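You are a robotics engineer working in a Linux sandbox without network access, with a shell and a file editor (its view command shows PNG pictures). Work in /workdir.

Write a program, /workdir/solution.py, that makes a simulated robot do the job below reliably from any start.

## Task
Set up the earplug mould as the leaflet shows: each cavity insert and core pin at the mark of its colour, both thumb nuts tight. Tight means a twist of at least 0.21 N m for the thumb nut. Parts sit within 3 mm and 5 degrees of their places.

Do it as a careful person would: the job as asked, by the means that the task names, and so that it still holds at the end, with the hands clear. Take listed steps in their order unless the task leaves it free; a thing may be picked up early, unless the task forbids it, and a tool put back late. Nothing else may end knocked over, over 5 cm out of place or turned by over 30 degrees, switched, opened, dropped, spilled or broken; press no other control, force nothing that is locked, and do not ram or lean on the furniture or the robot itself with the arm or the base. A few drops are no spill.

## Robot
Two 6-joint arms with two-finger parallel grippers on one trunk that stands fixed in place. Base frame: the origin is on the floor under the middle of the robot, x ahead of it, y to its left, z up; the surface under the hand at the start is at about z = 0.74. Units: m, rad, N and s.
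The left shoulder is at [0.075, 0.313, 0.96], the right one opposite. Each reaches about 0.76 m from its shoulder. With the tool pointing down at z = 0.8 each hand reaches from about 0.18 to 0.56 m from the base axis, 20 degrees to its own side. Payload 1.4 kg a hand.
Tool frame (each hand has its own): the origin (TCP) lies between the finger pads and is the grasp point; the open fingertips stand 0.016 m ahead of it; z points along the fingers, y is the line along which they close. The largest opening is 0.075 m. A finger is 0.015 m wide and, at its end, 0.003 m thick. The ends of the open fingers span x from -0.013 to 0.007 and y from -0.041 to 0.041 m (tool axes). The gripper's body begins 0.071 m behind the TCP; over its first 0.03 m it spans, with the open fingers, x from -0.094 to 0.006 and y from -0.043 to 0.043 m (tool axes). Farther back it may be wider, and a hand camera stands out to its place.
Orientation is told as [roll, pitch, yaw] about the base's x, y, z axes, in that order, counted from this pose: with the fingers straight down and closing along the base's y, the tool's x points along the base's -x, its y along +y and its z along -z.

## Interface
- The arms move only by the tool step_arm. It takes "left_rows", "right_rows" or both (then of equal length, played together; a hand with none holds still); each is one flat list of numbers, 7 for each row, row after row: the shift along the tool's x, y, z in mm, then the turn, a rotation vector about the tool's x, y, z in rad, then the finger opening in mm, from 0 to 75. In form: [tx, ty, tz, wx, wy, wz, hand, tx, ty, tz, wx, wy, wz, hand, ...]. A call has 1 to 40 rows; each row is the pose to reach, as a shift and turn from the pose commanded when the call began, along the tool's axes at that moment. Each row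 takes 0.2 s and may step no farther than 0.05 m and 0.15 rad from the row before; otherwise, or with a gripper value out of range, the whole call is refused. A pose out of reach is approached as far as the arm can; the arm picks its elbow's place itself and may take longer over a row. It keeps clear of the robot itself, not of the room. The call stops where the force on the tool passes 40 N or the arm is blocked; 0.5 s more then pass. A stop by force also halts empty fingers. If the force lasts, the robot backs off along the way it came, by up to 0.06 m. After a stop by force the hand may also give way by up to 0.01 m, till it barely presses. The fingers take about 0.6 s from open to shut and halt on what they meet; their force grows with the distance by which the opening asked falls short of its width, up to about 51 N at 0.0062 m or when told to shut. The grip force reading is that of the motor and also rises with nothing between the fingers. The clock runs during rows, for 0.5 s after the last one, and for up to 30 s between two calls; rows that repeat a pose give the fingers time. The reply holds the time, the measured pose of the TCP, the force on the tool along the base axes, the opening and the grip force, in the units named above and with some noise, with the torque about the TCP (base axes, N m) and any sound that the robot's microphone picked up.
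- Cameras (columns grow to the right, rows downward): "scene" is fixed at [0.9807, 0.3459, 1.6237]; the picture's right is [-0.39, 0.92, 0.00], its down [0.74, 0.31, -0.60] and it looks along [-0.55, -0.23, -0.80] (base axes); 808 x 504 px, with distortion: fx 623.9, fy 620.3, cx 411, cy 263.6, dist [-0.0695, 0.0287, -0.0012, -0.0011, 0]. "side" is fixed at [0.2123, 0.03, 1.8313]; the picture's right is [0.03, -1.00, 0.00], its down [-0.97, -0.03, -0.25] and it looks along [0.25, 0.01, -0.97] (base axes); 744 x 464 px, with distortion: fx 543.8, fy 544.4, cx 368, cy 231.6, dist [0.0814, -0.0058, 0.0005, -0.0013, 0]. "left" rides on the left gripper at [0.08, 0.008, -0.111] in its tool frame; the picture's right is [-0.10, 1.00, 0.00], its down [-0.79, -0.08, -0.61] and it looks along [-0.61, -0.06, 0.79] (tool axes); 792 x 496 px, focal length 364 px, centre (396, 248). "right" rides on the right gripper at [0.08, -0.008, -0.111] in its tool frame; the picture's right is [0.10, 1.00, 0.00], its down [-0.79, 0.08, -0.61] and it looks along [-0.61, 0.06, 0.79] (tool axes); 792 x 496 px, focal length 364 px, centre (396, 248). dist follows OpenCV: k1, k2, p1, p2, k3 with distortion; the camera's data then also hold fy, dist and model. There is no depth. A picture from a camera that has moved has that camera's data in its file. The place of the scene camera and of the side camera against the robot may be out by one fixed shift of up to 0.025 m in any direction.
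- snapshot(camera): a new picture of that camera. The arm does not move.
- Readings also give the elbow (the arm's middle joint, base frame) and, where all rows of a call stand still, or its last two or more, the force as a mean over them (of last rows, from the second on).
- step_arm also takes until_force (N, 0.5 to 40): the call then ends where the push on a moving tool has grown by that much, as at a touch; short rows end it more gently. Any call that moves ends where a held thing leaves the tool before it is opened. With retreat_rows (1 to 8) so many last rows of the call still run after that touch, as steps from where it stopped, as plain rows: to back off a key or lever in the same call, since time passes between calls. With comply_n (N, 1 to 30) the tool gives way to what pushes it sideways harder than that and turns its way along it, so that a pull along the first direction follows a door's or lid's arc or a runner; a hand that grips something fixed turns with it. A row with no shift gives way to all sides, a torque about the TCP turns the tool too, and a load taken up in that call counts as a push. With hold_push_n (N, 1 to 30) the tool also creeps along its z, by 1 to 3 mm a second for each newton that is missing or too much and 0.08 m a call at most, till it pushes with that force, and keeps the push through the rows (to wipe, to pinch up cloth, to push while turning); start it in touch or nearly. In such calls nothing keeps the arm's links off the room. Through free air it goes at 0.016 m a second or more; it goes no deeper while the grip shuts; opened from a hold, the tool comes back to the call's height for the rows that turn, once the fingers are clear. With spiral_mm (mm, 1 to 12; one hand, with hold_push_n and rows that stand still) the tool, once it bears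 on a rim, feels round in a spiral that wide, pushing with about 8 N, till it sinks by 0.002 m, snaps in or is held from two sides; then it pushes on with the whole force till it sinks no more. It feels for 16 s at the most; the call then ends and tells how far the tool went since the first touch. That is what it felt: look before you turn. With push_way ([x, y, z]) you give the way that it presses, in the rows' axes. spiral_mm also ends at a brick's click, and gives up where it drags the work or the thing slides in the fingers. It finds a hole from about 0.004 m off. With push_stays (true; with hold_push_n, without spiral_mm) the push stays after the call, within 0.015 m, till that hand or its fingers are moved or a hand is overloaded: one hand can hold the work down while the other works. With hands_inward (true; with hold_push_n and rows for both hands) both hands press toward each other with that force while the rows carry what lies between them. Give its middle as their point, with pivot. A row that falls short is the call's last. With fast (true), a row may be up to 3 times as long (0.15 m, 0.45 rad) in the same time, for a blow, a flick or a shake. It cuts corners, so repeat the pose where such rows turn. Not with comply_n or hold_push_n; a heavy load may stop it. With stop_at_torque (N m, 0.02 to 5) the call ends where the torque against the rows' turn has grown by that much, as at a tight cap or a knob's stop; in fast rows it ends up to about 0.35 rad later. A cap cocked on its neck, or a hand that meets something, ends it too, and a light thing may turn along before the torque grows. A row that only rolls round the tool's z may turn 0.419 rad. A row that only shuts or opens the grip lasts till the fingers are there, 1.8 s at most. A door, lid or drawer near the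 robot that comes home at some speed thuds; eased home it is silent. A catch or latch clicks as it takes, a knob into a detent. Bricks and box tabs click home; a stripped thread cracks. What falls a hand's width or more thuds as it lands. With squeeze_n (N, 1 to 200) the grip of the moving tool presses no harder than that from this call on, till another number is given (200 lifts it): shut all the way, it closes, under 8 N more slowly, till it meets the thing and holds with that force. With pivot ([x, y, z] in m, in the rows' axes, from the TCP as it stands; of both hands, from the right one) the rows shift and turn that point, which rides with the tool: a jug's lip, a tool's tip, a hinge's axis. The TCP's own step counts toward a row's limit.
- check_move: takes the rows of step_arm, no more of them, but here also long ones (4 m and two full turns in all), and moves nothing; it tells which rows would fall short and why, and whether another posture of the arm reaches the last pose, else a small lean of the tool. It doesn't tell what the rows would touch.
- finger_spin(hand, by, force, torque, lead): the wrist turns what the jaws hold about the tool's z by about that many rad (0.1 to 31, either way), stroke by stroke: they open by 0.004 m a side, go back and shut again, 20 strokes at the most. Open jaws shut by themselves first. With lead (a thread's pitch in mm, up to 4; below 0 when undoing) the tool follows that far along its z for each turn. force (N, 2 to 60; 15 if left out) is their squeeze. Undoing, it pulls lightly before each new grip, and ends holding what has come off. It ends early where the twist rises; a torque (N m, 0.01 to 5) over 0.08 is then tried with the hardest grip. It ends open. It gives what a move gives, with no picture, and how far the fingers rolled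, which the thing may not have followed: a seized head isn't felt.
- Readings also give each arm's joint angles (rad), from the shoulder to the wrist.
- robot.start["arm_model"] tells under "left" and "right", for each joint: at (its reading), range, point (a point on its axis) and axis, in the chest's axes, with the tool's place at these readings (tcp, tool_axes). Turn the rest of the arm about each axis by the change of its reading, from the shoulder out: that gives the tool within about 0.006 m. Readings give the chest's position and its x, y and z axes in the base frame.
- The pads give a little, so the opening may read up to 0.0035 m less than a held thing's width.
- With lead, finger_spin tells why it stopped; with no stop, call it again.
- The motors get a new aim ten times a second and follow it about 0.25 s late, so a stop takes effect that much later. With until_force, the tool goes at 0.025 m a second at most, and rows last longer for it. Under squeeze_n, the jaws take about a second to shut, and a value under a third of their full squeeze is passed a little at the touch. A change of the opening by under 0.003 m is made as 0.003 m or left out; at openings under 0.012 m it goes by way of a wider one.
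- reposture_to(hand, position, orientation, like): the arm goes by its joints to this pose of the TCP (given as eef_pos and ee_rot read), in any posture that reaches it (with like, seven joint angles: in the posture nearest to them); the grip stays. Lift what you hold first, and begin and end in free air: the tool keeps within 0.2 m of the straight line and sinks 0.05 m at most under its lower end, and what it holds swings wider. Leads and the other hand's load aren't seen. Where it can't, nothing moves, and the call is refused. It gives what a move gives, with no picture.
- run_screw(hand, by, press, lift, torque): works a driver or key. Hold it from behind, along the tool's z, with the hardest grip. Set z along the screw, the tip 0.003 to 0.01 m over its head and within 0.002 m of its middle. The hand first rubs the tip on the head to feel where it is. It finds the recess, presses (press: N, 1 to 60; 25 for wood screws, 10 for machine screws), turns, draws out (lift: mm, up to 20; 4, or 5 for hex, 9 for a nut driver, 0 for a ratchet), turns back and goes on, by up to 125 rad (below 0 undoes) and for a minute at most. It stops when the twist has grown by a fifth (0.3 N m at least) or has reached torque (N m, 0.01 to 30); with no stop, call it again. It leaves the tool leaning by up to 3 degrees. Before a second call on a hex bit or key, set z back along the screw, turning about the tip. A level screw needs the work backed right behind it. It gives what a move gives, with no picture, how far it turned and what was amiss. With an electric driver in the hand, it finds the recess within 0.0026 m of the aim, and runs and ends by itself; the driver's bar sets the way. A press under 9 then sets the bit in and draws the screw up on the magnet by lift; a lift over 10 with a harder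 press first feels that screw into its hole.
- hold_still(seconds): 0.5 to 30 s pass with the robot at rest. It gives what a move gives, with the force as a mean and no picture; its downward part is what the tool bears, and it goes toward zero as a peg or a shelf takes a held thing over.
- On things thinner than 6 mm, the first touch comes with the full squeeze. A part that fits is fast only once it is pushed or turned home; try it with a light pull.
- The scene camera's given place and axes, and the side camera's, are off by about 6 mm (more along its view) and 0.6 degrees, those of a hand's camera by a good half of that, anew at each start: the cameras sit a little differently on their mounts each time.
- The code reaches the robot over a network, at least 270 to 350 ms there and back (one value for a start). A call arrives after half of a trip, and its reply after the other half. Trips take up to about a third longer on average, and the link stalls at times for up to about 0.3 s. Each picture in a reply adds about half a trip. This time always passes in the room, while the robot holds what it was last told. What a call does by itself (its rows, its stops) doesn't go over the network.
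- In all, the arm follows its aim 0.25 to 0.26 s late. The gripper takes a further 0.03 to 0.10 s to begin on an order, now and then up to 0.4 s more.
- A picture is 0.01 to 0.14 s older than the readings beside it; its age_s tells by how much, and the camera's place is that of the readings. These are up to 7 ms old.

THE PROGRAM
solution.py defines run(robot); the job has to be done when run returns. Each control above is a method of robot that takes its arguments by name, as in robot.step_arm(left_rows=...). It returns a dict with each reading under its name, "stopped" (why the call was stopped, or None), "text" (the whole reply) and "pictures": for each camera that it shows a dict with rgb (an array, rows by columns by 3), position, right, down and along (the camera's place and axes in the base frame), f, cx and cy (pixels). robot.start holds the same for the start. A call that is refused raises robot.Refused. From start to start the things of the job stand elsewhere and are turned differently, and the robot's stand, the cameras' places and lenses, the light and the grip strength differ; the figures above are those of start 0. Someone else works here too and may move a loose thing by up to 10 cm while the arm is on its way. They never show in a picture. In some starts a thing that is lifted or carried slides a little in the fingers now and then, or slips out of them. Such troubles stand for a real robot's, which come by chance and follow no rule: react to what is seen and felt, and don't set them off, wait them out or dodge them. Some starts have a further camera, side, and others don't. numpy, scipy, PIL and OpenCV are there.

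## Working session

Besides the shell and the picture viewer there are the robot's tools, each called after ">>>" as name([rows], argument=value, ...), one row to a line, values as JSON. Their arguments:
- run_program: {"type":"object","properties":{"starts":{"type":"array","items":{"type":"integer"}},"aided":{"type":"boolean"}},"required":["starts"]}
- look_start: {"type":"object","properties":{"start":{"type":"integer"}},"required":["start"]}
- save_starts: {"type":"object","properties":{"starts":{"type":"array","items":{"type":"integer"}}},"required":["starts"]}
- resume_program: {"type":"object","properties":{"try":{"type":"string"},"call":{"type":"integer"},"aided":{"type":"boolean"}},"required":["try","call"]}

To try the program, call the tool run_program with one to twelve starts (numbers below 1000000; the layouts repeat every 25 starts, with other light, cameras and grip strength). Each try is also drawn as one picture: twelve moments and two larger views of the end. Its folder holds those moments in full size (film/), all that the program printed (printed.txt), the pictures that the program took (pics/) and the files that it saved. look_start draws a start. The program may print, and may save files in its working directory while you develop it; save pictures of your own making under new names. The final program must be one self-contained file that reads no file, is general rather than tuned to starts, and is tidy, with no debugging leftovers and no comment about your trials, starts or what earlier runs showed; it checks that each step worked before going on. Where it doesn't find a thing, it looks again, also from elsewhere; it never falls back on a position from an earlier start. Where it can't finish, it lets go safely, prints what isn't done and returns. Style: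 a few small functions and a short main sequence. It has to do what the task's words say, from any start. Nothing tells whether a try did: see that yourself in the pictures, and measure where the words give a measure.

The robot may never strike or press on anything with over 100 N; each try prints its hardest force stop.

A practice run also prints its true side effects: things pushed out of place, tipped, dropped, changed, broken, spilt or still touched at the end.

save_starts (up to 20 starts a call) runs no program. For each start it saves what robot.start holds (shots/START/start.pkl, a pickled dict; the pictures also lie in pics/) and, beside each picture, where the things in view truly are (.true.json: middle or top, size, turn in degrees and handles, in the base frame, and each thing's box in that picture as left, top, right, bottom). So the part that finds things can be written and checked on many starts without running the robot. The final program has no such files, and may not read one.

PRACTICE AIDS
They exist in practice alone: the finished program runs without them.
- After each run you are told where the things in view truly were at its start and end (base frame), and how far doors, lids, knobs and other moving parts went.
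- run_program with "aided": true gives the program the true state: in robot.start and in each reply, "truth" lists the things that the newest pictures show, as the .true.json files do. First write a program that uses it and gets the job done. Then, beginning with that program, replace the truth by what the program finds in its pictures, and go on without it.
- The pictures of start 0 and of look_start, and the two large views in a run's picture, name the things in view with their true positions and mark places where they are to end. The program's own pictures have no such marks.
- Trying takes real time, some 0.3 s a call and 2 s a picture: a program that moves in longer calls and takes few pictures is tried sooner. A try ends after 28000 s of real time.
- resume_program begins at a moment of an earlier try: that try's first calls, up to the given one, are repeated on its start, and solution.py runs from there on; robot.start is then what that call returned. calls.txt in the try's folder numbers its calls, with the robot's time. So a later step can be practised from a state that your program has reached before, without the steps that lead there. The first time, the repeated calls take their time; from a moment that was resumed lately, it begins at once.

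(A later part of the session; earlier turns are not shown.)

>>> run_program(starts=[67,54,44,45,46])

```text
start 67: the program ran to its end; ended at 1899 s after 965 calls; force stops 0; side effects: none; picture: runs/046_start67/film.png
truly, at the start (base frame, m): mould bolster middle [0.525, 0.044, 0.773], turned 144.0 degrees; cavity insert middle [0.465, 0.261, 0.758], turned -90.0 degrees; core pin middle [0.585, 0.245, 0.764], turned -90.0 degrees; cavity insert middle [0.465, 0.357, 0.758], turned -90.0 degrees; core pin middle [0.54, 0.245, 0.764], turned -90.0 degrees; cavity insert middle [0.465, 0.213, 0.758], turned -90.0 degrees; core pin middle [0.585, 0.325, 0.764], turned -90.0 degrees; cavity insert middle [0.465, 0.309, 0.758], turned -90.0 degrees; core pin middle [0.54, 0.325, 0.764], turned -90.0 degrees; mould lid plate middle [0.52, -0.185, 0.761], turned -86.0 degrees; filling nozzle middle [0.42, -0.191, 0.76], turned -86.0 degrees; thumb nut middle [0.416, -0.131, 0.752], turned -86.0 degrees; thumb nut middle [0.424, -0.311, 0.75], turned 70.0 degrees; plate tray middle [0.47, -0.188, 0.748], turned -87.0 degrees; insert tray middle [0.52, 0.285, 0.754], turned -90.0 degrees
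truly, at the end (base frame, m): mould bolster middle [0.322, -0.05, 0.773], turned -101.0 degrees; cavity insert middle [0.329, -0.003, 0.768], turned -44.0 degrees; core pin middle [0.329, -0.003, 0.788], turned -99.0 degrees; cavity insert middle [0.323, -0.035, 0.768], turned -165.0 degrees; core pin middle [0.323, -0.035, 0.788], turned 175.0 degrees; cavity insert middle [0.316, -0.066, 0.768], turned -145.0 degrees; core pin middle [0.317, -0.066, 0.788], turned -179.0 degrees; cavity insert middle [0.31, -0.097, 0.768], turned 150.0 degrees; core pin middle [0.31, -0.097, 0.788], turned -142.0 degrees; mould lid plate middle [0.326, -0.051, 0.787], turned -102.0 degrees; filling nozzle middle [0.342, -0.055, 0.798], turned -86.0 degrees; thumb nut middle [0.343, 0.035, 0.8], turned -113.0 degrees; thumb nut middle [0.308, -0.137, 0.8], turned 85.0 degrees; insert tray middle [0.52, 0.285, 0.754], turned -90.0 degrees; plate tray middle [0.47, -0.188, 0.748], turned -87.0 degrees
thumb nut tight: the wrist reads 0.47 N m
trouble: the thumb nut is not on its stud
thumb nut tight: the wrist reads 0.45 N m
the mould is set up

start 54: the program ran to its end; ended at 2096 s after 1020 calls; force stops 0; side effects: none; picture: runs/046_start54/film.png
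truly, at the start (base frame, m): mould bolster middle [0.548, 0.047, 0.773], turned -97.0 degrees; cavity insert middle [0.465, 0.261, 0.758], turned -90.0 degrees; core pin middle [0.585, 0.245, 0.764], turned -90.0 degrees; cavity insert middle [0.465, 0.357, 0.758], turned -90.0 degrees; core pin middle [0.54, 0.245, 0.764], turned -90.0 degrees; cavity insert middle [0.465, 0.213, 0.758], turned -90.0 degrees; core pin middle [0.585, 0.325, 0.764], turned -90.0 degrees; cavity insert middle [0.465, 0.309, 0.758], turned -90.0 degrees; core pin middle [0.54, 0.325, 0.764], turned -90.0 degrees; mould lid plate middle [0.57, -0.215, 0.761], turned -90.0 degrees; filling nozzle middle [0.47, -0.215, 0.76], turned -90.0 degrees; thumb nut middle [0.47, -0.155, 0.752], turned -90.0 degrees; thumb nut middle [0.489, -0.336, 0.75], turned -119.0 degrees; plate tray middle [0.52, -0.215, 0.748], turned -90.0 degrees; insert tray middle [0.52, 0.285, 0.754], turned -90.0 degrees
truly, at the end (base frame, m): mould bolster middle [0.306, -0.062, 0.773], turned -91.0 degrees; cavity insert middle [0.306, -0.014, 0.768], turned 134.0 degrees; core pin middle [0.306, -0.013, 0.788], turned 147.0 degrees; cavity insert middle [0.305, -0.046, 0.768], turned 135.0 degrees; core pin middle [0.305, -0.046, 0.788], turned 165.0 degrees; cavity insert middle [0.305, -0.078, 0.768], turned 175.0 degrees; core pin middle [0.305, -0.078, 0.788], turned 160.0 degrees; cavity insert middle [0.303, -0.109, 0.768], turned -151.0 degrees; core pin middle [0.304, -0.11, 0.788], turned -154.0 degrees; mould lid plate middle [0.311, -0.062, 0.787], turned -91.0 degrees; filling nozzle middle [0.328, -0.062, 0.798], turned -161.0 degrees; thumb nut middle [0.312, 0.026, 0.8], turned -48.0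 degrees; thumb nut middle [0.309, -0.15, 0.8], turned -120.0 degrees; insert tray middle [0.521, 0.285, 0.754], turned -90.0 degrees; plate tray middle [0.52, -0.215, 0.748], turned -90.0 degrees
trouble: the right arm stopped in row 8 (right hand): the held thing left the tool; the commanded pose is now the measured one
thumb nut tight: the wrist reads 0.46 N m
trouble: the thumb nut is not on its stud
thumb nut tight: the wrist reads 0.51 N m
the mould is set up

start 44: the program ran to its end; ended at 1950 s after 954 calls; force stops 0; side effects: none; picture: runs/046_start44/film.png
truly, at the start (base frame, m): mould bolster middle [0.549, 0.036, 0.773], turned 3.0 degrees; cavity insert middle [0.459, 0.326, 0.758], turned -96.0 degrees; core pin middle [0.577, 0.298, 0.764], turned -96.0 degrees; cavity insert middle [0.469, 0.421, 0.758], turned -96.0 degrees; core pin middle [0.532, 0.302, 0.764], turned -96.0 degrees; cavity insert middle [0.454, 0.278, 0.758], turned -96.0 degrees; core pin middle [0.585, 0.377, 0.764], turned -96.0 degrees; cavity insert middle [0.464, 0.374, 0.758], turned -96.0 degrees; core pin middle [0.54, 0.382, 0.764], turned -96.0 degrees; mould lid plate middle [0.57, -0.165, 0.761], turned -90.0 degrees; filling nozzle middle [0.47, -0.165, 0.76], turned -90.0 degrees; thumb nut middle [0.47, -0.105, 0.752], turned -90.0 degrees; thumb nut middle [0.485, -0.326, 0.748], turned -43.0 degrees; insert tray middle [0.516, 0.344, 0.754], turned -96.0 degrees; plate tray middle [0.52, -0.165, 0.748], turned -90.0 degrees
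truly, at the end (base frame, m): mould bolster middle [0.318, -0.065, 0.773], turned 76.0 degrees; cavity insert middle [0.308, -0.112, 0.768], turned -118.0 degrees; core pin middle [0.308, -0.112, 0.788], turned 152.0 degrees; cavity insert middle [0.316, -0.08, 0.768], turned 171.0 degrees; core pin middle [0.316, -0.081, 0.788], turned 176.0 degrees; cavity insert middle [0.324, -0.05, 0.768], turned -167.0 degrees; core pin middle [0.324, -0.05, 0.788], turned 161.0 degrees; cavity insert middle [0.331, -0.018, 0.768], turned 134.0 degrees; core pin middle [0.331, -0.019, 0.788], turned -116.0 degrees; mould lid plate middle [0.314, -0.064, 0.787], turned 76.0 degrees; filling nozzle middle [0.298, -0.06, 0.798], turned 18.0 degrees; thumb nut middle [0.336, 0.022, 0.8], turned -122.0 degrees; thumb nut middle [0.292, -0.149, 0.8], turned -51.0 degrees; insert tray middle [0.516, 0.344, 0.754], turned -96.0 degrees; plate tray middle [0.52, -0.166, 0.748], turned -90.0 degrees
thumb nut tight: the wrist reads 0.47 N m
thumb nut tight: the wrist reads 0.54 N m
the mould is set up

start 45: the program ran to its end; ended at 1853 s after 952 calls; force stops 0; side effects: none; picture: runs/046_start45/film.png
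truly, at the start (base frame, m): mould bolster middle [0.473, -0.006, 0.773], turned -175.0 degrees; cavity insert middle [0.464, 0.201, 0.758], turned -88.0 degrees; core pin middle [0.584, 0.189, 0.764], turned -88.0 degrees; cavity insert middle [0.461, 0.297, 0.758], turned -88.0 degrees; core pin middle [0.539, 0.187, 0.764], turned -88.0 degrees; cavity insert middle [0.465, 0.153, 0.758], turned -88.0 degrees; core pin middle [0.582, 0.269, 0.764], turned -88.0 degrees; cavity insert middle [0.462, 0.249, 0.758], turned -88.0 degrees; core pin middle [0.537, 0.267, 0.764], turned -88.0 degrees; mould lid plate middle [0.541, -0.244, 0.761], turned -91.0 degrees; filling nozzle middle [0.441, -0.242, 0.76], turned -91.0 degrees; thumb nut middle [0.442, -0.182, 0.752], turned -91.0 degrees; thumb nut middle [0.43, -0.324, 0.752], turned 9.0 degrees; plate tray middle [0.491, -0.243, 0.748], turned -91.0 degrees; insert tray middle [0.518, 0.227, 0.754], turned -88.0 degrees
truly, at the end (base frame, m): mould bolster middle [0.329, -0.053, 0.773], turned -104.0 degrees; cavity insert middle [0.339, -0.006, 0.768], turned -65.0 degrees; core pin middle [0.339, -0.006, 0.788], turned 133.0 degrees; cavity insert middle [0.331, -0.037, 0.768], turned -47.0 degrees; core pin middle [0.332, -0.037, 0.788], turned -178.0 degrees; cavity insert middle [0.323, -0.068, 0.768], turned -134.0 degrees; core pin middle [0.323, -0.068, 0.788], turned -140.0 degrees; cavity insert middle [0.316, -0.099, 0.768], turned -164.0 degrees; core pin middle [0.316, -0.1, 0.788], turned 157.0 degrees; mould lid plate middle [0.333, -0.054, 0.787], turned -104.0 degrees; filling nozzle middle [0.35, -0.058, 0.798], turned -108.0 degrees; thumb nut middle [0.312, -0.14, 0.8], turned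 -121.0 degrees; thumb nut middle [0.355, 0.031, 0.8], turned -65.0 degrees; plate tray middle [0.491, -0.243, 0.748], turned -91.0 degrees; insert tray middle [0.518, 0.227, 0.754], turned -88.0 degrees
trouble: the right arm stopped in row 2 (right hand): the arm was blocked; the commanded pose is now the measured one
thumb nut tight: the wrist reads 0.50 N m
thumb nut tight: the wrist reads 0.47 N m
the mould is set up

start 46: the program ran to its end; ended at 1995 s after 967 calls; force stops 0; side effects: none; picture: runs/046_start46/film.png
truly, at the start (base frame, m): mould bolster middle [0.498, 0.105, 0.773], turned 37.0 degrees; cavity insert middle [0.449, 0.308, 0.758], turned -90.0 degrees; core pin middle [0.569, 0.292, 0.764], turned -90.0 degrees; cavity insert middle [0.449, 0.404, 0.758], turned -90.0 degrees; core pin middle [0.524, 0.292, 0.764], turned -90.0 degrees; cavity insert middle [0.449, 0.26, 0.758], turned -90.0 degrees; core pin middle [0.569, 0.372, 0.764], turned -90.0 degrees; cavity insert middle [0.449, 0.356, 0.758], turned -90.0 degrees; core pin middle [0.524, 0.372, 0.764], turned -90.0 degrees; mould lid plate middle [0.561, -0.159, 0.761], turned -85.0 degrees; filling nozzle middle [0.461, -0.167, 0.76], turned -85.0 degrees; thumb nut middle [0.456, -0.107, 0.752], turned -85.0 degrees; thumb nut middle [0.452, -0.239, 0.752], turned -50.0 degrees; plate tray middle [0.511, -0.163, 0.748], turned -85.0 degrees; insert tray middle [0.504, 0.332, 0.754], turned -90.0 degrees
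truly, at the end (base frame, m): mould bolster middle [0.294, -0.057, 0.773], turned 93.0 degrees; cavity insert middle [0.298, -0.104, 0.768], turned -54.0 degrees; core pin middle [0.298, -0.105, 0.788], turned 149.0 degrees; cavity insert middle [0.297, -0.073, 0.768], turned -175.0 degrees; core pin middle [0.297, -0.073, 0.788], turned 149.0 degrees; cavity insert middle [0.295, -0.041, 0.768], turned 177.0 degrees; core pin middle [0.295, -0.042, 0.788], turned -56.0 degrees; cavity insert middle [0.294, -0.009, 0.768], turned 177.0 degrees; core pin middle [0.294, -0.009, 0.788], turned 106.0 degrees; mould lid plate middle [0.29, -0.058, 0.787], turned 93.0 degrees; filling nozzle middle [0.274, -0.058, 0.798], turned -48.0 degrees; thumb nut middle [0.286, 0.031, 0.8], turned -98.0 degrees; thumb nut middle [0.294, -0.145, 0.8], turned -78.0 degrees; insert tray middle [0.503, 0.338, 0.754], turned -92.0 degrees; plate tray middle [0.511, -0.163, 0.748], turned -85.0 degrees
trouble: the thumb nut is not on its stud
thumb nut tight: the wrist reads 0.50 N m
thumb nut tight: the wrist reads 0.50 N m
the mould is set up
```

```bash
cd /workdir; ls; ls src dev exp runs | head -150; wc -l src/*.py solution.py
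```

```text
dev
exp
pics
runs
shots
solution.py
src
start0
view
dev:
Ts.pkl
__pycache__
an1.py
an2.py
base.py
build.sh
cal.pkl
cal0.py
cal1.py
cal2.py
col.py
devtools.py
ed.py
edge.py
fing0.py
fing1.py
fing2.py
fit0.py
fitp.py
fitp2.py
fr.py
full.py
geo1.py
geo2.py
kin.py
lib.py
m1.py
m2.py
m3.py
mont.py
mv.py
prof.py
prof2.py
q1.py
q2.py
q3.py
q4.py
q5.py
q6.py
q7.py
q8.py
q9.py
reach.py
rng.py
sheet.py
sm.py
sol_037.py
sol_039.py
src_042
src_045
t1.py
towfit.py
towsim.py
towsim2.py
towsim3.py
v.py
vt.py
vv.py
z1.py
z2.py
z3.py
z4.py
zoom.py

exp:
e1.py
e10.py
e11.py
e12.py
e13.py
e14.py
e15.py
e16.py
e2.py
e3.py
e4.py
e5.py
e6.py
e7.py
e8.py
e9.py
full.py

runs:
003_start0
004_start0
005_start0
006_start0
007_start20
007_start3
007_start7
008_start0
009_start0
010_start0
011_start0
012_start0
013_start0
014_start0
015_start0
016_start0
017_start0
018_start0
019_start0
020_start0
021_start0
022_start0
023_start0
024_start0
025_start0
026_start0
027_start0
028_start0
029_start1
029_start2
029_start4
029_start5
030_start5
031_start1
031_start2
031_start4
032_start1
033_start1
034_start4
035_start4
036_start1
037_start1
037_start3
037_start4
038_start26
038_start27
038_start28
038_start30
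038_start31
038_start32
039_start30
040_start30
041_start30
042_start26
042_start27
042_start28
042_start31
042_start32
042_start33
043_start26
043_start33
044_start26
044_start34
044_start35
044_start36
    80 src/a_geometry.py
   159 src/b_shapes.py
   292 src/c_vision.py
   318 src/d_arm.py
   110 src/e_mould.py
   105 src/f_tow.py
   368 src/g_parts.py
    73 src/h_lid.py
    83 src/i_nuts.py
    43 src/z_main.py
  1686 solution.py
  3317 total
```

```bash
cd /workdir; cat src/a_geometry.py src/b_shapes.py
```

```text
import copy
import itertools
from contextlib import suppress
from functools import partial

import cv2
import numpy as np
from scipy.optimize import least_squares
from scipy.spatial.transform import Rotation

MM = 0.001
DEG = np.pi / 180
X, Y, Z = np.eye(3)
DOWN = np.diag([-1.0, 1.0, -1.0])
inv = np.linalg.inv
norm = np.linalg.norm


# ---------------------------------------------------------------- geometry

def rot(vector):
    return cv2.Rodrigues(np.array(vector, float))[0]


def rotvec(R):
    return Rotation.from_matrix(R).as_rotvec()


def pose(R=np.eye(3), p=(0, 0, 0)):
    T = np.eye(4)
    T[:3, :3], T[:3, 3] = R, p
    return T


def apply(T, points):
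    return np.asarray(points) @ T[:3, :3].T + T[:3, 3]


def nudged(T, step):
    """T shifted by step[:3] and turned about its own origin by step[3:]."""
    return pose(rot(step[3:]) @ T[:3, :3], T[:3, 3] + step[:3])


def shifted(T, shift):
    return pose(T[:3, :3], T[:3, 3] + shift)


def offset(T, origin):
    """The step that nudges origin to T."""
    return np.r_[T[:3, 3] - origin[:3, 3], rotvec(T[:3, :3] @ origin[:3, :3].T)]


def unit(vector):
    return vector / np.maximum(norm(vector, axis=-1, keepdims=True), 1e-12)


def heading(vector):
    return np.arctan2(vector[1], vector[0])


def level(yaw):
    return np.array([np.cos(yaw), np.sin(yaw), 0.0])


def wrap(angle):
    return (angle + np.pi) % (2 * np.pi) - np.pi


def angle_between(a, b):
    return np.arctan2(norm(np.cross(a, b)), np.dot(a, b))


def swing(a, b):
    """The shortest turn that takes direction a to direction b."""
    return rot(unit(np.cross(a, b) + 1e-9 * Y) * angle_between(a, b))


def facing(yaw, lean=0.0, roll=0.0):
    """Tool axes: fingers down, leant forward by lean, the whole turned by yaw."""
    return rot(yaw * Z) @ rot(-lean * Y) @ rot(roll * X) @ DOWN


# ---------------------------------------------------------------- shapes of the things

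TABLE = 0.74
COLOURS = ("green", "blue", "red", "purple")
HUES = {"red": (-16, 10), "orange": (10, 29), "brass": (29, 66), "green": (100, 160),
        "blue": (200, 242), "purple": (250, 300)}
ROW = dict(zip(COLOURS, np.array([-48, -16, 16, 48]) * MM))


def line(a, b, count):
    """Edge points as rows of place and direction; the inside lies to their left."""
    a, b = np.array(a, float), np.array(b, float)
    t = np.linspace(0, 1, count + 2)[1:-1, None]
    return np.c_[(a + t * (b - a)) * MM, np.tile(unit(b - a), (count, 1))]


def rectangle(x, y, width, depth, counts, z=0.0):
    corners = [(x + i * width / 2, y + j * depth / 2, z) for i, j in ((-1, -1), (1, -1), (1, 1), (-1, 1))]
    return np.vstack([line(corners[i], corners[(i + 1) % 4], counts[i % 2]) for i in range(4)])


def circle(x, y, radius, count, z=0.0):
    a = np.arange(count) * 2 * np.pi / count
    return np.c_[np.c_[x + radius * np.cos(a), y + radius * np.sin(a), z + 0 * a] * MM, -np.sin(a), np.cos(a), 0 * a]


def turned(profile, x=0.0, y=0.0, count=48):
    """Points on a round body, from its (height, radius) profile."""
    return np.vstack([circle(x, y, radius, count, z)[:, :3] for z, radius in profile])


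def box(low, high):
    return np.array(list(itertools.product(*zip(low, high)))) * MM


class Part:
    """A part's shape: body holds points on its hull, and tints holds points inside each of its colours."""

    def lowest(self, T):
        return apply(T, self.body)[:, 2].min()

    def sunk(self, depth):
        return self


class Plate(Part):
    """A flat part with four colour marks; its origin is the middle of its top face."""

    def __init__(self, name, size, mark_y, mark_depth, holes):
        self.name, self.width, self.middle, self.posts = name, size[1] * MM, np.zeros(3), []
        self.body = box((-size[0] / 2, -size[1] / 2, -size[2]), (size[0] / 2, size[1] / 2, 0))
        self.marks = {c: np.array([ROW[c], mark_y * MM, 0]) for c in COLOURS}
        self.tints = {c: turned([(0, 2)], *self.marks[c][:2] / MM, 6) for c in COLOURS}
        self.groups = [(c, rectangle(ROW[c] / MM, mark_y, 24, mark_depth, (8, 5), 0.25)) for c in COLOURS]
        self.groups += [("hole", circle(x, y, r, 24 if r > 8 else 14)) for x, y, r in holes]
        self.groups += [("rim", rectangle(0, 0, size[0], size[1], (24, 8)))]

    def bearing(self, x, y, top, radius, rings=()):
        """This plate with an upright cylinder on it, whose top shows rings of these radii."""
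        plate = copy.copy(self)
        plate.posts = self.posts + [np.array([x, y, top, radius]) * MM]
        plate.groups = self.groups + [("edge", circle(x, y, r, 24 if r > 8 else 14, top)) for r in rings]
        return plate

    def edges(self, eye):
        """The edges that no post hides from eye, with their kinds."""
        edges = np.vstack([points for _, points in self.groups])
        kinds = np.array([kind for kind, points in self.groups for _ in points])
        for *centre, top, radius in self.posts:
            rise = top - edges[:, 2:3]
            run = (eye[:2] - edges[:, :2]) * rise / np.maximum(eye[2] - edges[:, 2:3], MM)
            share = np.sum((centre - edges[:, :2]) * run, axis=1) / (np.sum(run ** 2, axis=1) + 1e-12)
            nearest = edges[:, :2] + run * np.clip(share, 0, 1)[:, None]
            free = (rise[:, 0] < 0.5 * MM) | (norm(nearest - centre, axis=1) > radius + MM)
            edges, kinds = edges[free], kinds[free]
        return edges, kinds


TIP = 0.016
STUDS = [np.array([x, 4, 0]) * MM for x in (-88, 88)]
LID_SEAT = np.array([0, 4, 26]) * MM
BOLSTER = Plate("bolster", (210, 68, 26), -25, 14, [(ROW[c] / MM, -2, 12.25) for c in COLOURS])
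LID = Plate("lid", (200, 56, 10), -21.5, 9,
            [(ROW[c] / MM, -6, 4.25) for c in COLOURS] + [(0, 17, 4.25), (-88, 0, 5.25), (88, 0, 5.25)])
SEATED_LID = LID
for stud_x in (-88, 88):
    BOLSTER = BOLSTER.bearing(stud_x, 4, 40.2, 5, [3.1]).bearing(stud_x, 4, 16.1, 10.2, [10.2])
    SEATED_LID = SEATED_LID.bearing(stud_x, 0, 14.2, 4, [3.1])

# A finger in tool axes, with y counted outward from its pad: its outline and its bulk.
FINGER_OUTLINE = [((-22.5, 0, -5), (-5.2, 0, 15.6), 14), ((-5.2, 0, 15.6), (3.5, 0, 15.7), 8),
                  ((5, 3.6, 16), (8, 6.1, -12), 16)]
FINGER_BULK = [np.array([(-5, 0, 16), (4, 0, 16), (5, 3.6, 16), (8, 6.1, -12), (8, 0, -12), (-28, 0, -12)]) * MM,
               np.array([(8, 6.1, -12), (8, 0, -12), (-28, 0, -12), (-60, 0, -60), (13, 0, -60), (13, 32, -60)]) * MM]


class Round(Part):
    """A round part; its origin is the middle of its foot and its z runs up its axis.

    In mm: profile lists (height, radius) from the foot up, and from the height tint on it is coloured;
    bore is the radius of the hole in its top, and pinch the height at which the fingers take it.
    A part that cannot stand by itself comes in a holder that is sleeve deep.
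    """

    def __init__(self, name, colour, profile, pinch, bore=0.0, tint=0.0, sleeve=0.0):
        self.name, self.colour, self.profile = name, colour, np.array(profile, float)
        self.height, self.width = profile[-1][0] * MM, 2 * self.profile[:, 1].max() * MM
        self.pinch, self.sleeve, self.tint, self.floor = Z * pinch * MM, sleeve * MM, (tint - 0.1) * MM, -1
        self.body = turned(profile, count=16)
        self.patch = turned([(z, r) for z, r in profile if z >= tint])
        self.tints = {colour: turned([(profile[-1][0], 0.88 * profile[-1][1])], count=16)}
        self.top_rings = [r for r in (profile[-1][1], bore) if r]
        slopes = np.arctan2(*np.diff(self.profile, axis=0).T)
        rings = [*self.profile[np.r_[True, np.abs(np.diff(slopes)) > 0.7, True]]]
        rings += [(profile[-1][0], bore)] * int(bore > 0)
        self.rings = np.vstack([circle(0, 0, r, int(12 + 2 * r), z) for z, r in rings])

    @property
    def middle(self):
        return self.patch.mean(axis=0)

    def sunk(self, depth):
        """This part with its foot out of sight in a hole."""
        part = copy.copy(self)
        part.floor, part.patch = depth, np.maximum(self.patch, [-1, -1, depth])
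        return part

    def loose(self, T):
        """This part as it shows when it waits at pose T."""
        return self.sunk(self.sleeve) if self.sleeve and T[2, 2] > 0.9 else self

    def edges(self, eye):
        """The rings and flanks that can be seen from eye, with their kinds."""
        edges = [self.rings]
        for (z0, r0), (z1, r1) in zip(self.profile, self.profile[1:]):
            if z1 - z0 > 3:
                reach = (r0 + (r1 - r0) / (z1 - z0) * (eye[2] / MM - z0)) * MM / norm(eye[:2])
                for side in (-1, 1) * int(abs(reach) < 1):
                    out = level(heading(eye) + side * np.arccos(reach))
                    edges.append(line(out * r0 + Z * z0, out * r1 + Z * z1, int((z1 - z0) / 2)))
        edges = np.vstack(edges)
        rays = edges[:, None, :3] / MM + unit(eye - edges[:, None, :3]) * np.geomspace(0.6, 45, 25)[:, None]
        radius = np.interp(rays[..., 2], *self.profile.T, left=0, right=0)
        free = np.all(norm(rays[..., :2], axis=2) > radius - 0.05, axis=1) & (edges[:, 2] > self.floor)
        return edges[free], np.where(edges[free, 2] > self.tint, "edge", "rim")


INSERTS = {c: Round(c + " insert", c, [(0, 10), (2, 12), (27.3, 12), (28, 11.45)], pinch=21, bore=bore)
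           for c, bore in zip(COLOURS, (4.85, 5.45, 6.1, 6.7))}
PIN = [(0, 1), (2.2, 2.15), (13, 2.15), (13, 3.95), (22, 3.95), (22, 8), (34, 8), (36, 6.8)]
PINS = {c: Round(c + " pin", c, PIN, pinch=29.5, tint=22, sleeve=21.5) for c in COLOURS}
NUT = Round("thumb nut", "brass", [(0, 9.45), (5.1, 9.45), (5.1, 13.6), (15.7, 13.25)], pinch=11.5, bore=4.45)
NOZZLE = Round("nozzle", "orange", [(0, 2.85), (1.6, 3.8), (8.8, 3.8), (8.8, 6.8), (16.8, 9.9), (29, 10)],
               pinch=22, sleeve=9.5)
# The ways in which a round part may rest: upright, upside down, leaning or lying.
STANCES = [np.eye(3), rot(np.pi * Y)] + [rot(yaw * DEG * Z) @ rot(tilt * DEG * Y)
                                         for tilt in (17, 52, 72, 90) for yaw in range(0, 360, 30)]
```

```bash
cd /workdir; cat src/c_vision.py
```

```text
# ---------------------------------------------------------------- pictures

class Picture:
    """A white-balanced picture of a hand camera, with the camera's pose."""

    def __init__(self, data, camera):
        rgb = data["rgb"].astype(np.float32)
        grey = rgb.mean(axis=2)
        bright = (grey > np.median(grey)) & (rgb.max(axis=2) < 250)
        self.rgb = rgb / np.median(rgb[bright], axis=0)
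        self.hsv = cv2.cvtColor(cv2.GaussianBlur(self.rgb, (0, 0), 0.7), cv2.COLOR_RGB2HSV)
        self.f, self.centre = data["f"], np.array([data["cx"], data["cy"]]) - 0.5
        self.camera, self.masks = camera, {}
        self.hidden = np.zeros(grey.shape, np.uint8)

    def mask(self, colour):
        if colour not in self.masks:
            hue, saturation, value = cv2.split(self.hsv)
            low, high = HUES[colour]
            least = 0.42 if colour in ("brass", "orange") else 0.25
            inside = ((hue - low) % 360 < high - low) & (saturation > least) & (saturation * value > 0.035)
            self.masks[colour] = inside.astype(np.float32)
        return self.masks[colour]

    def blobs(self, colour, least=12):
        """The pixels of each patch of a colour."""
        mask = cv2.morphologyEx(self.mask(colour).astype(np.uint8), cv2.MORPH_OPEN, np.ones((2, 2)))
        count, labels, stats, _ = cv2.connectedComponentsWithStats(mask)
        return [np.argwhere(labels[y:y + h, x:x + w] == i)[:, ::-1] + [x - 0.5, y - 0.5]
                for i, (x, y, w, h, area) in enumerate(stats) if i and area >= least]

    def project(self, points):
        q = (points - self.camera[:3, 3]) @ self.camera[:3, :3]
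        return self.f * q[..., :2] / np.maximum(q[..., 2:], 0.01) + self.centre

    def ray(self, pixel):
        return unit(self.camera[:3, :3] @ np.r_[(pixel - self.centre) / self.f, 1])

    def on_level(self, pixel, z):
        ray = self.ray(pixel)
        return self.camera[:3, 3] + ray * (z - self.camera[2, 3]) / min(ray[2], -0.05)

    def covered(self, solids):
        """What the hand and these convex solids hide."""
        hidden = self.hidden.copy()
        for solid in solids:
            hull = cv2.convexHull(np.round(self.project(solid)).astype(np.int32))
            cv2.fillConvexPoly(hidden, hull, 1)
            cv2.polylines(hidden, [hull], True, 1, 4)
        return hidden

    def hide(self, solids):
        self.hidden = self.covered(solids)

    def without(self, solids):
        """This picture with some solids hidden."""
        picture = copy.copy(self)
        picture.hide(solids)
        return picture

    def shows(self, pixels, hidden):
        size = np.array(hidden.shape[::-1])
        inside = np.all((pixels > 3) & (pixels < size - 4), axis=-1)
        cells = np.clip(np.round(pixels).astype(int), 0, size - 1)
        return inside & (hidden[cells[..., 1], cells[..., 0]] == 0)

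    def tinted(self, part, T):
        """The share of a part's colours that the picture shows, were the part at pose T."""
        shown = []
        for colour, points in part.tints.items():
            pixels = self.project(apply(T, points))
            column, row = np.round(pixels[self.shows(pixels, self.hidden)]).astype(int).T
            shown += list(self.mask(colour)[row, column])
        return sum(shown) / max(len(shown), 4)

    def find_edges(self, pixels, outward, kinds, reach):
        """How far outward each expected edge truly lies, and whether it was found."""
        steps = np.arange(-reach - 2, reach + 2.1, 0.5)
        grid = pixels[:, None] + steps[:, None] * outward[:, None]
        along = (outward[:, ::-1] * [1, -1])[:, None]

        def scan(image):
            return sum(cv2.remap(image, (grid + k * along).astype(np.float32), None, cv2.INTER_LINEAR,
                                 borderMode=cv2.BORDER_REPLICATE) for k in (-0.8, 0, 0.8)) / 3

        colour = scan(self.rgb)
        change = colour[:, 5:-3] - colour[:, 3:-5]
        strength = norm(change, axis=2)
        score = strength / np.sqrt(norm(colour[:, 4:-4], axis=2) + 0.1)
        for kind in set(kinds):
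            rows = kinds == kind
            if kind in HUES:
                inside = scan(self.mask(kind))[rows]
                score[rows] *= np.clip(inside[:, :-8] - inside[:, 8:], 0, 1) ** 2
            elif kind == "hole":
                score[rows] *= change[rows].sum(axis=2) > 0
        score[:, 1:-1] *= (strength[:, 1:-1] >= strength[:, :-2]) & (strength[:, 1:-1] >= strength[:, 2:])
        score *= 1 - 0.5 * (steps[4:-4] / reach) ** 2
        best = score[:, 1:-1].argmax(axis=1) + 1
        rows = np.arange(len(best))
        a, b, c = (strength[rows, best + k] for k in (-1, 0, 1))
        peak = np.clip((a - c) / np.minimum(a - 2 * b + c, -1e-9), -1, 1)
        return steps[4:-4][best] + 0.25 * peak, score[rows, best] > 0.025


class Fit:
    """A thing's pose, moved from a guess until its edges lie on those of a picture.

    edges(T) gives the edge points and their kinds at pose T; trust is the information
    matrix of the guess, and sharpness that of the picture alone.
    """

    def __init__(self, picture, guess, trust, edges, hidden, reaches=(8, 5, 3, 2, 2), start=None):
        self.T = guess if start is None else start
        for reach in reaches:
            points, directions, self.kinds = edges(self.T)
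            pixels = picture.project(points)
            outward = unit(picture.project(points + 1e-4 * directions) - pixels)[:, ::-1] * [-1, 1]
            self.visible = picture.shows(pixels, hidden)
            shift, found = picture.find_edges(pixels, outward, self.kinds, reach)
            used = (found & self.visible) * np.where(self.kinds == "rim", 0.3, 1.0)
            self.seen = pixels + shift[:, None] * outward
            own = apply(inv(self.T), points)
            for width in (reach / 2, reach / 4, reach / 5):
                points = apply(self.T, own)
                pixels = picture.project(points)
                miss = np.sum((self.seen - pixels) * outward, axis=1)
                slope = np.stack([np.sum((picture.project(points + 1e-5 * e) - pixels) * outward, axis=1)
                                  for e in np.eye(3)], axis=1) / 1e-5
                J = np.c_[slope, np.cross(points - self.T[:3, 3], slope)]
                weighted = J.T * used / (1 + (miss / width) ** 2) / 0.7 ** 2
                self.sharpness = weighted @ J
                pull = weighted @ miss - trust @ offset(self.T, guess)
                self.T = nudged(self.T, np.linalg.solve(self.sharpness + trust, pull))
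        self.miss = np.where(found & self.visible, miss, 9)
        self.agrees = np.abs(self.miss) < 0.9
        self.trust = inv(inv(trust + self.sharpness / 4) + inv(trusted(0.6 * MM, 0.4 * DEG)))

    def share(self, kinds=None):
        """The share of the visible edge points that the picture bears out."""
        rows = self.kinds != "rim" if kinds is None else np.isin(self.kinds, kinds)
        return self.agrees[rows].sum() / max(self.visible[rows].sum(), 8)


def trusted(shift, turn, R=np.eye(3)):
    """The information matrix of a pose known to these spreads (m and rad) along and about the axes R."""
    axes = np.kron(np.eye(2), R)
    return axes @ np.diag(np.r_[np.ones(3) * shift, np.ones(3) * turn] ** -2.0) @ axes.T


def fit_edges(picture, thing, guess, trust, reaches=(8, 5, 3, 2, 2), start=None):
    """Fit a plate or a round part by its edges."""
    def edges(T):
        rows, kinds = thing.edges(apply(inv(T), picture.camera[:3, 3]))
        return apply(T, rows[:, :3]), rows[:, 3:] @ T[:3, :3].T, kinds

    return Fit(picture, guess, trust, edges, picture.hidden, reaches, start)


def on_bench(point):
    return 0.1 < point[0] < 0.69 and abs(point[1]) < 0.7 and -0.025 < point[2] - TABLE < 0.09


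def plate_guesses(picture, plate, z):
    """Level poses at which a plate's marks would lie on patches of their colours."""
    spots = {c: [picture.on_level(b.mean(axis=0), z) for b in picture.blobs(c)] for c in COLOURS}
    guesses = []
    for first, second in itertools.combinations(COLOURS, 2):
        for a, b in itertools.product(spots[first], spots[second]):
            scale = norm(b - a) / (ROW[second] - ROW[first])
            if 0.75 < scale < 1.3 and on_bench(a):
                expected = {c: a + unit(b - a) * scale * (ROW[c] - ROW[first]) for c in COLOURS}
                votes = sum(any(norm(s - expected[c]) < 6 * MM for s in spots[c]) for c in COLOURS)
                R = rot(heading(b - a) * Z)
                eye = picture.camera[:3, 3]
                guesses.append((votes, pose(R, eye + (a - eye) / scale - R @ plate.marks[first])))
    distinct = []
    for _, T in sorted(guesses, key=lambda g: -g[0]):
        if all(norm(T[:3, 3] - other[:3, 3]) > 12 * MM for other in distinct):
            distinct.append(T)
    return [T @ pose(p=-Y * aside * MM) for aside in (0, 8, 16, 24) for T in distinct[:5]]


def find_plate(picture, plate, z, expected=None):
    """The best fit of a plate in the picture, or None; it lies no farther than a hand's length from expected."""
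    trust, best = trusted(0.02, 4 * DEG), None
    guesses = plate_guesses(picture, plate, z)
    if expected is not None:
        guesses = [T for T in [expected] + guesses if norm(offset(T, expected)[:2]) < 0.16]
    for guess in guesses:
        fit = fit_edges(picture, plate, guess, trust)
        fit = fit_edges(picture, plate, fit.T, trust, (3, 2, 2))
        sound = (fit.share(COLOURS) > 0.68 and fit.share(["hole", "edge"]) > 0.55 and fit.agrees.sum() > 60
                 and abs(fit.T[2, 3] - z) < 0.045 and angle_between(fit.T[:3, 2], Z) < 14 * DEG)
        if sound and (best is None or fit.agrees.sum() > best.agrees.sum()):
            best = fit
        if best and best.share() > 0.8:
            break
    return best


def finger_solids(gap):
    return [(bulk + Y * gap / 2) * [1, side, 1] for bulk in FINGER_BULK for side in (-1, 1)]


def fit_fingers(picture, tool, gap):
    """Where the fingers truly are before the camera."""
    outline = np.vstack([line(*edge) for edge in FINGER_OUTLINE]) + np.r_[Y * gap / 2, 0, 0, 0]
    both = np.vstack([outline * [1, 1, 1, -1, -1, -1], outline * [1, -1, 1, 1, -1, 1]])

    def edges(T):
        return apply(T, both[:, :3]), both[:, 3:] @ T[:3, :3].T, np.full(len(both), "hole")

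    return Fit(picture, tool, trusted(5 * MM, 1e-4), edges, np.zeros_like(picture.hidden), (24, 16, 10, 5, 3, 2))


def fit_patch(picture, part, guess, trust, reaches=(8, 5, 3)):
    """A rough fit of a round part by the outline of its colour."""
    def edges(T):
        points = apply(T, part.patch)
        pixels = picture.project(points)
        ring = cv2.convexHull(pixels.astype(np.float32), clockwise=True, returnPoints=False)[:, 0]
        ring = np.r_[ring, ring[0]]
        run = np.r_[0, np.cumsum(norm(np.diff(pixels[ring], axis=0), axis=1))]
        at = (np.arange(40) + 0.5) / 40 * run[-1]

        def outline(where):
            return np.stack([np.interp(where, run, points[ring, k], period=run[-1]) for k in range(3)], axis=1)

        return outline(at), unit(outline(at + 1) - outline(at - 1)), np.full(len(at), part.colour)

    return Fit(picture, guess, trust, edges, picture.hidden, reaches)


def fit_round(picture, part, guess, trust):
    return fit_edges(picture, part, guess, trust, (3, 2, 2), fit_patch(picture, part, guess, trust).T)


def overlap(picture, part, T, outline):
    """How well a part's colour at pose T covers an outline, from 0 to 1."""
    hull = cv2.convexHull(picture.project(apply(T, part.patch)).astype(np.float32))
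    common = cv2.intersectConvexConvex(outline, hull)[0]
    return common / (cv2.contourArea(outline) + cv2.contourArea(hull) - common)


def resting(picture, part, outline, R, z):
    """The pose, turned by R and resting at height z, that puts a part's colour behind an outline."""
    T = pose(R, Z * (z - part.lowest(pose(R))))
    middle = apply(T, part.middle)
    centre = (outline[:, 0].min(axis=0) + outline[:, 0].max(axis=0)) / 2
    return shifted(T, picture.on_level(centre, middle[2]) - middle)


def by_sight(picture, T, depth, turn):
    """The trust in a pose that is known along the line of sight to within depth, and less well across it."""
    return trusted([3 * MM, 3 * MM, depth], turn, swing(Z, unit(T[:3, 3] - picture.camera[:3, 3])))


def fit_resting(picture, part, outline, T):
    """A round part's pose from a rough guess, and how well the picture bears it out, from 0 to 1."""
    shown, turn = part.loose(T), 0.3 * DEG if abs(T[2, 2]) > 0.99 else 7 * DEG
    for _ in range(2):
        fit = fit_round(picture, shown, T, trusted(np.array([8, 8, 3]) * MM, turn))
        T = fit.T
    sound = fit.share() > 0.62 and overlap(picture, shown, T, outline) > 0.65
    if T[2, 2] > np.cos((13 if part.sleeve else 7) * DEG):
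        T = pose(p=apply(T, part.middle) - part.middle)
    return T, sound * (fit.share() + fit.share(["edge", "rim"])) / 2


def find_rounds(picture, part, likely, levels):
    """The poses of such parts that rest on one of the levels, the surest first; likely is their expected stance."""
    found = []
    for blob in picture.blobs(part.colour, 60):
        if not picture.shows(blob, picture.hidden).all():
            continue
        outline = cv2.convexHull(blob.astype(np.float32))
        fits = []
        for stances, count, credit in ([likely], 2, 0.1), (STANCES, 10, 0.0):
            guesses = [resting(picture, part.loose(R), outline, R, z) for R in stances for z in levels]
            guesses = [(overlap(picture, part.loose(T), T, outline), T) for T in guesses if on_bench(T[:3, 3])]
            for cover, guess in sorted(guesses, key=lambda guess: -guess[0])[:count]:
                if cover > 0.55 and all(score < 1 for _, score in fits):
                    T, score = fit_resting(picture, part, outline, guess)
                    fits.append((T, score + credit))
        T, score = max(fits, key=lambda fit: fit[1], default=(None, 0))
        log("   blob", len(blob), round(score, 2), T is not None and np.r_[T[:3, 3] * 1000, T[:3, 2]])
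        if score > 0.8:
            found.append((score, T))
    return [T for _, T in sorted(found, key=lambda fit: -fit[0])]
```

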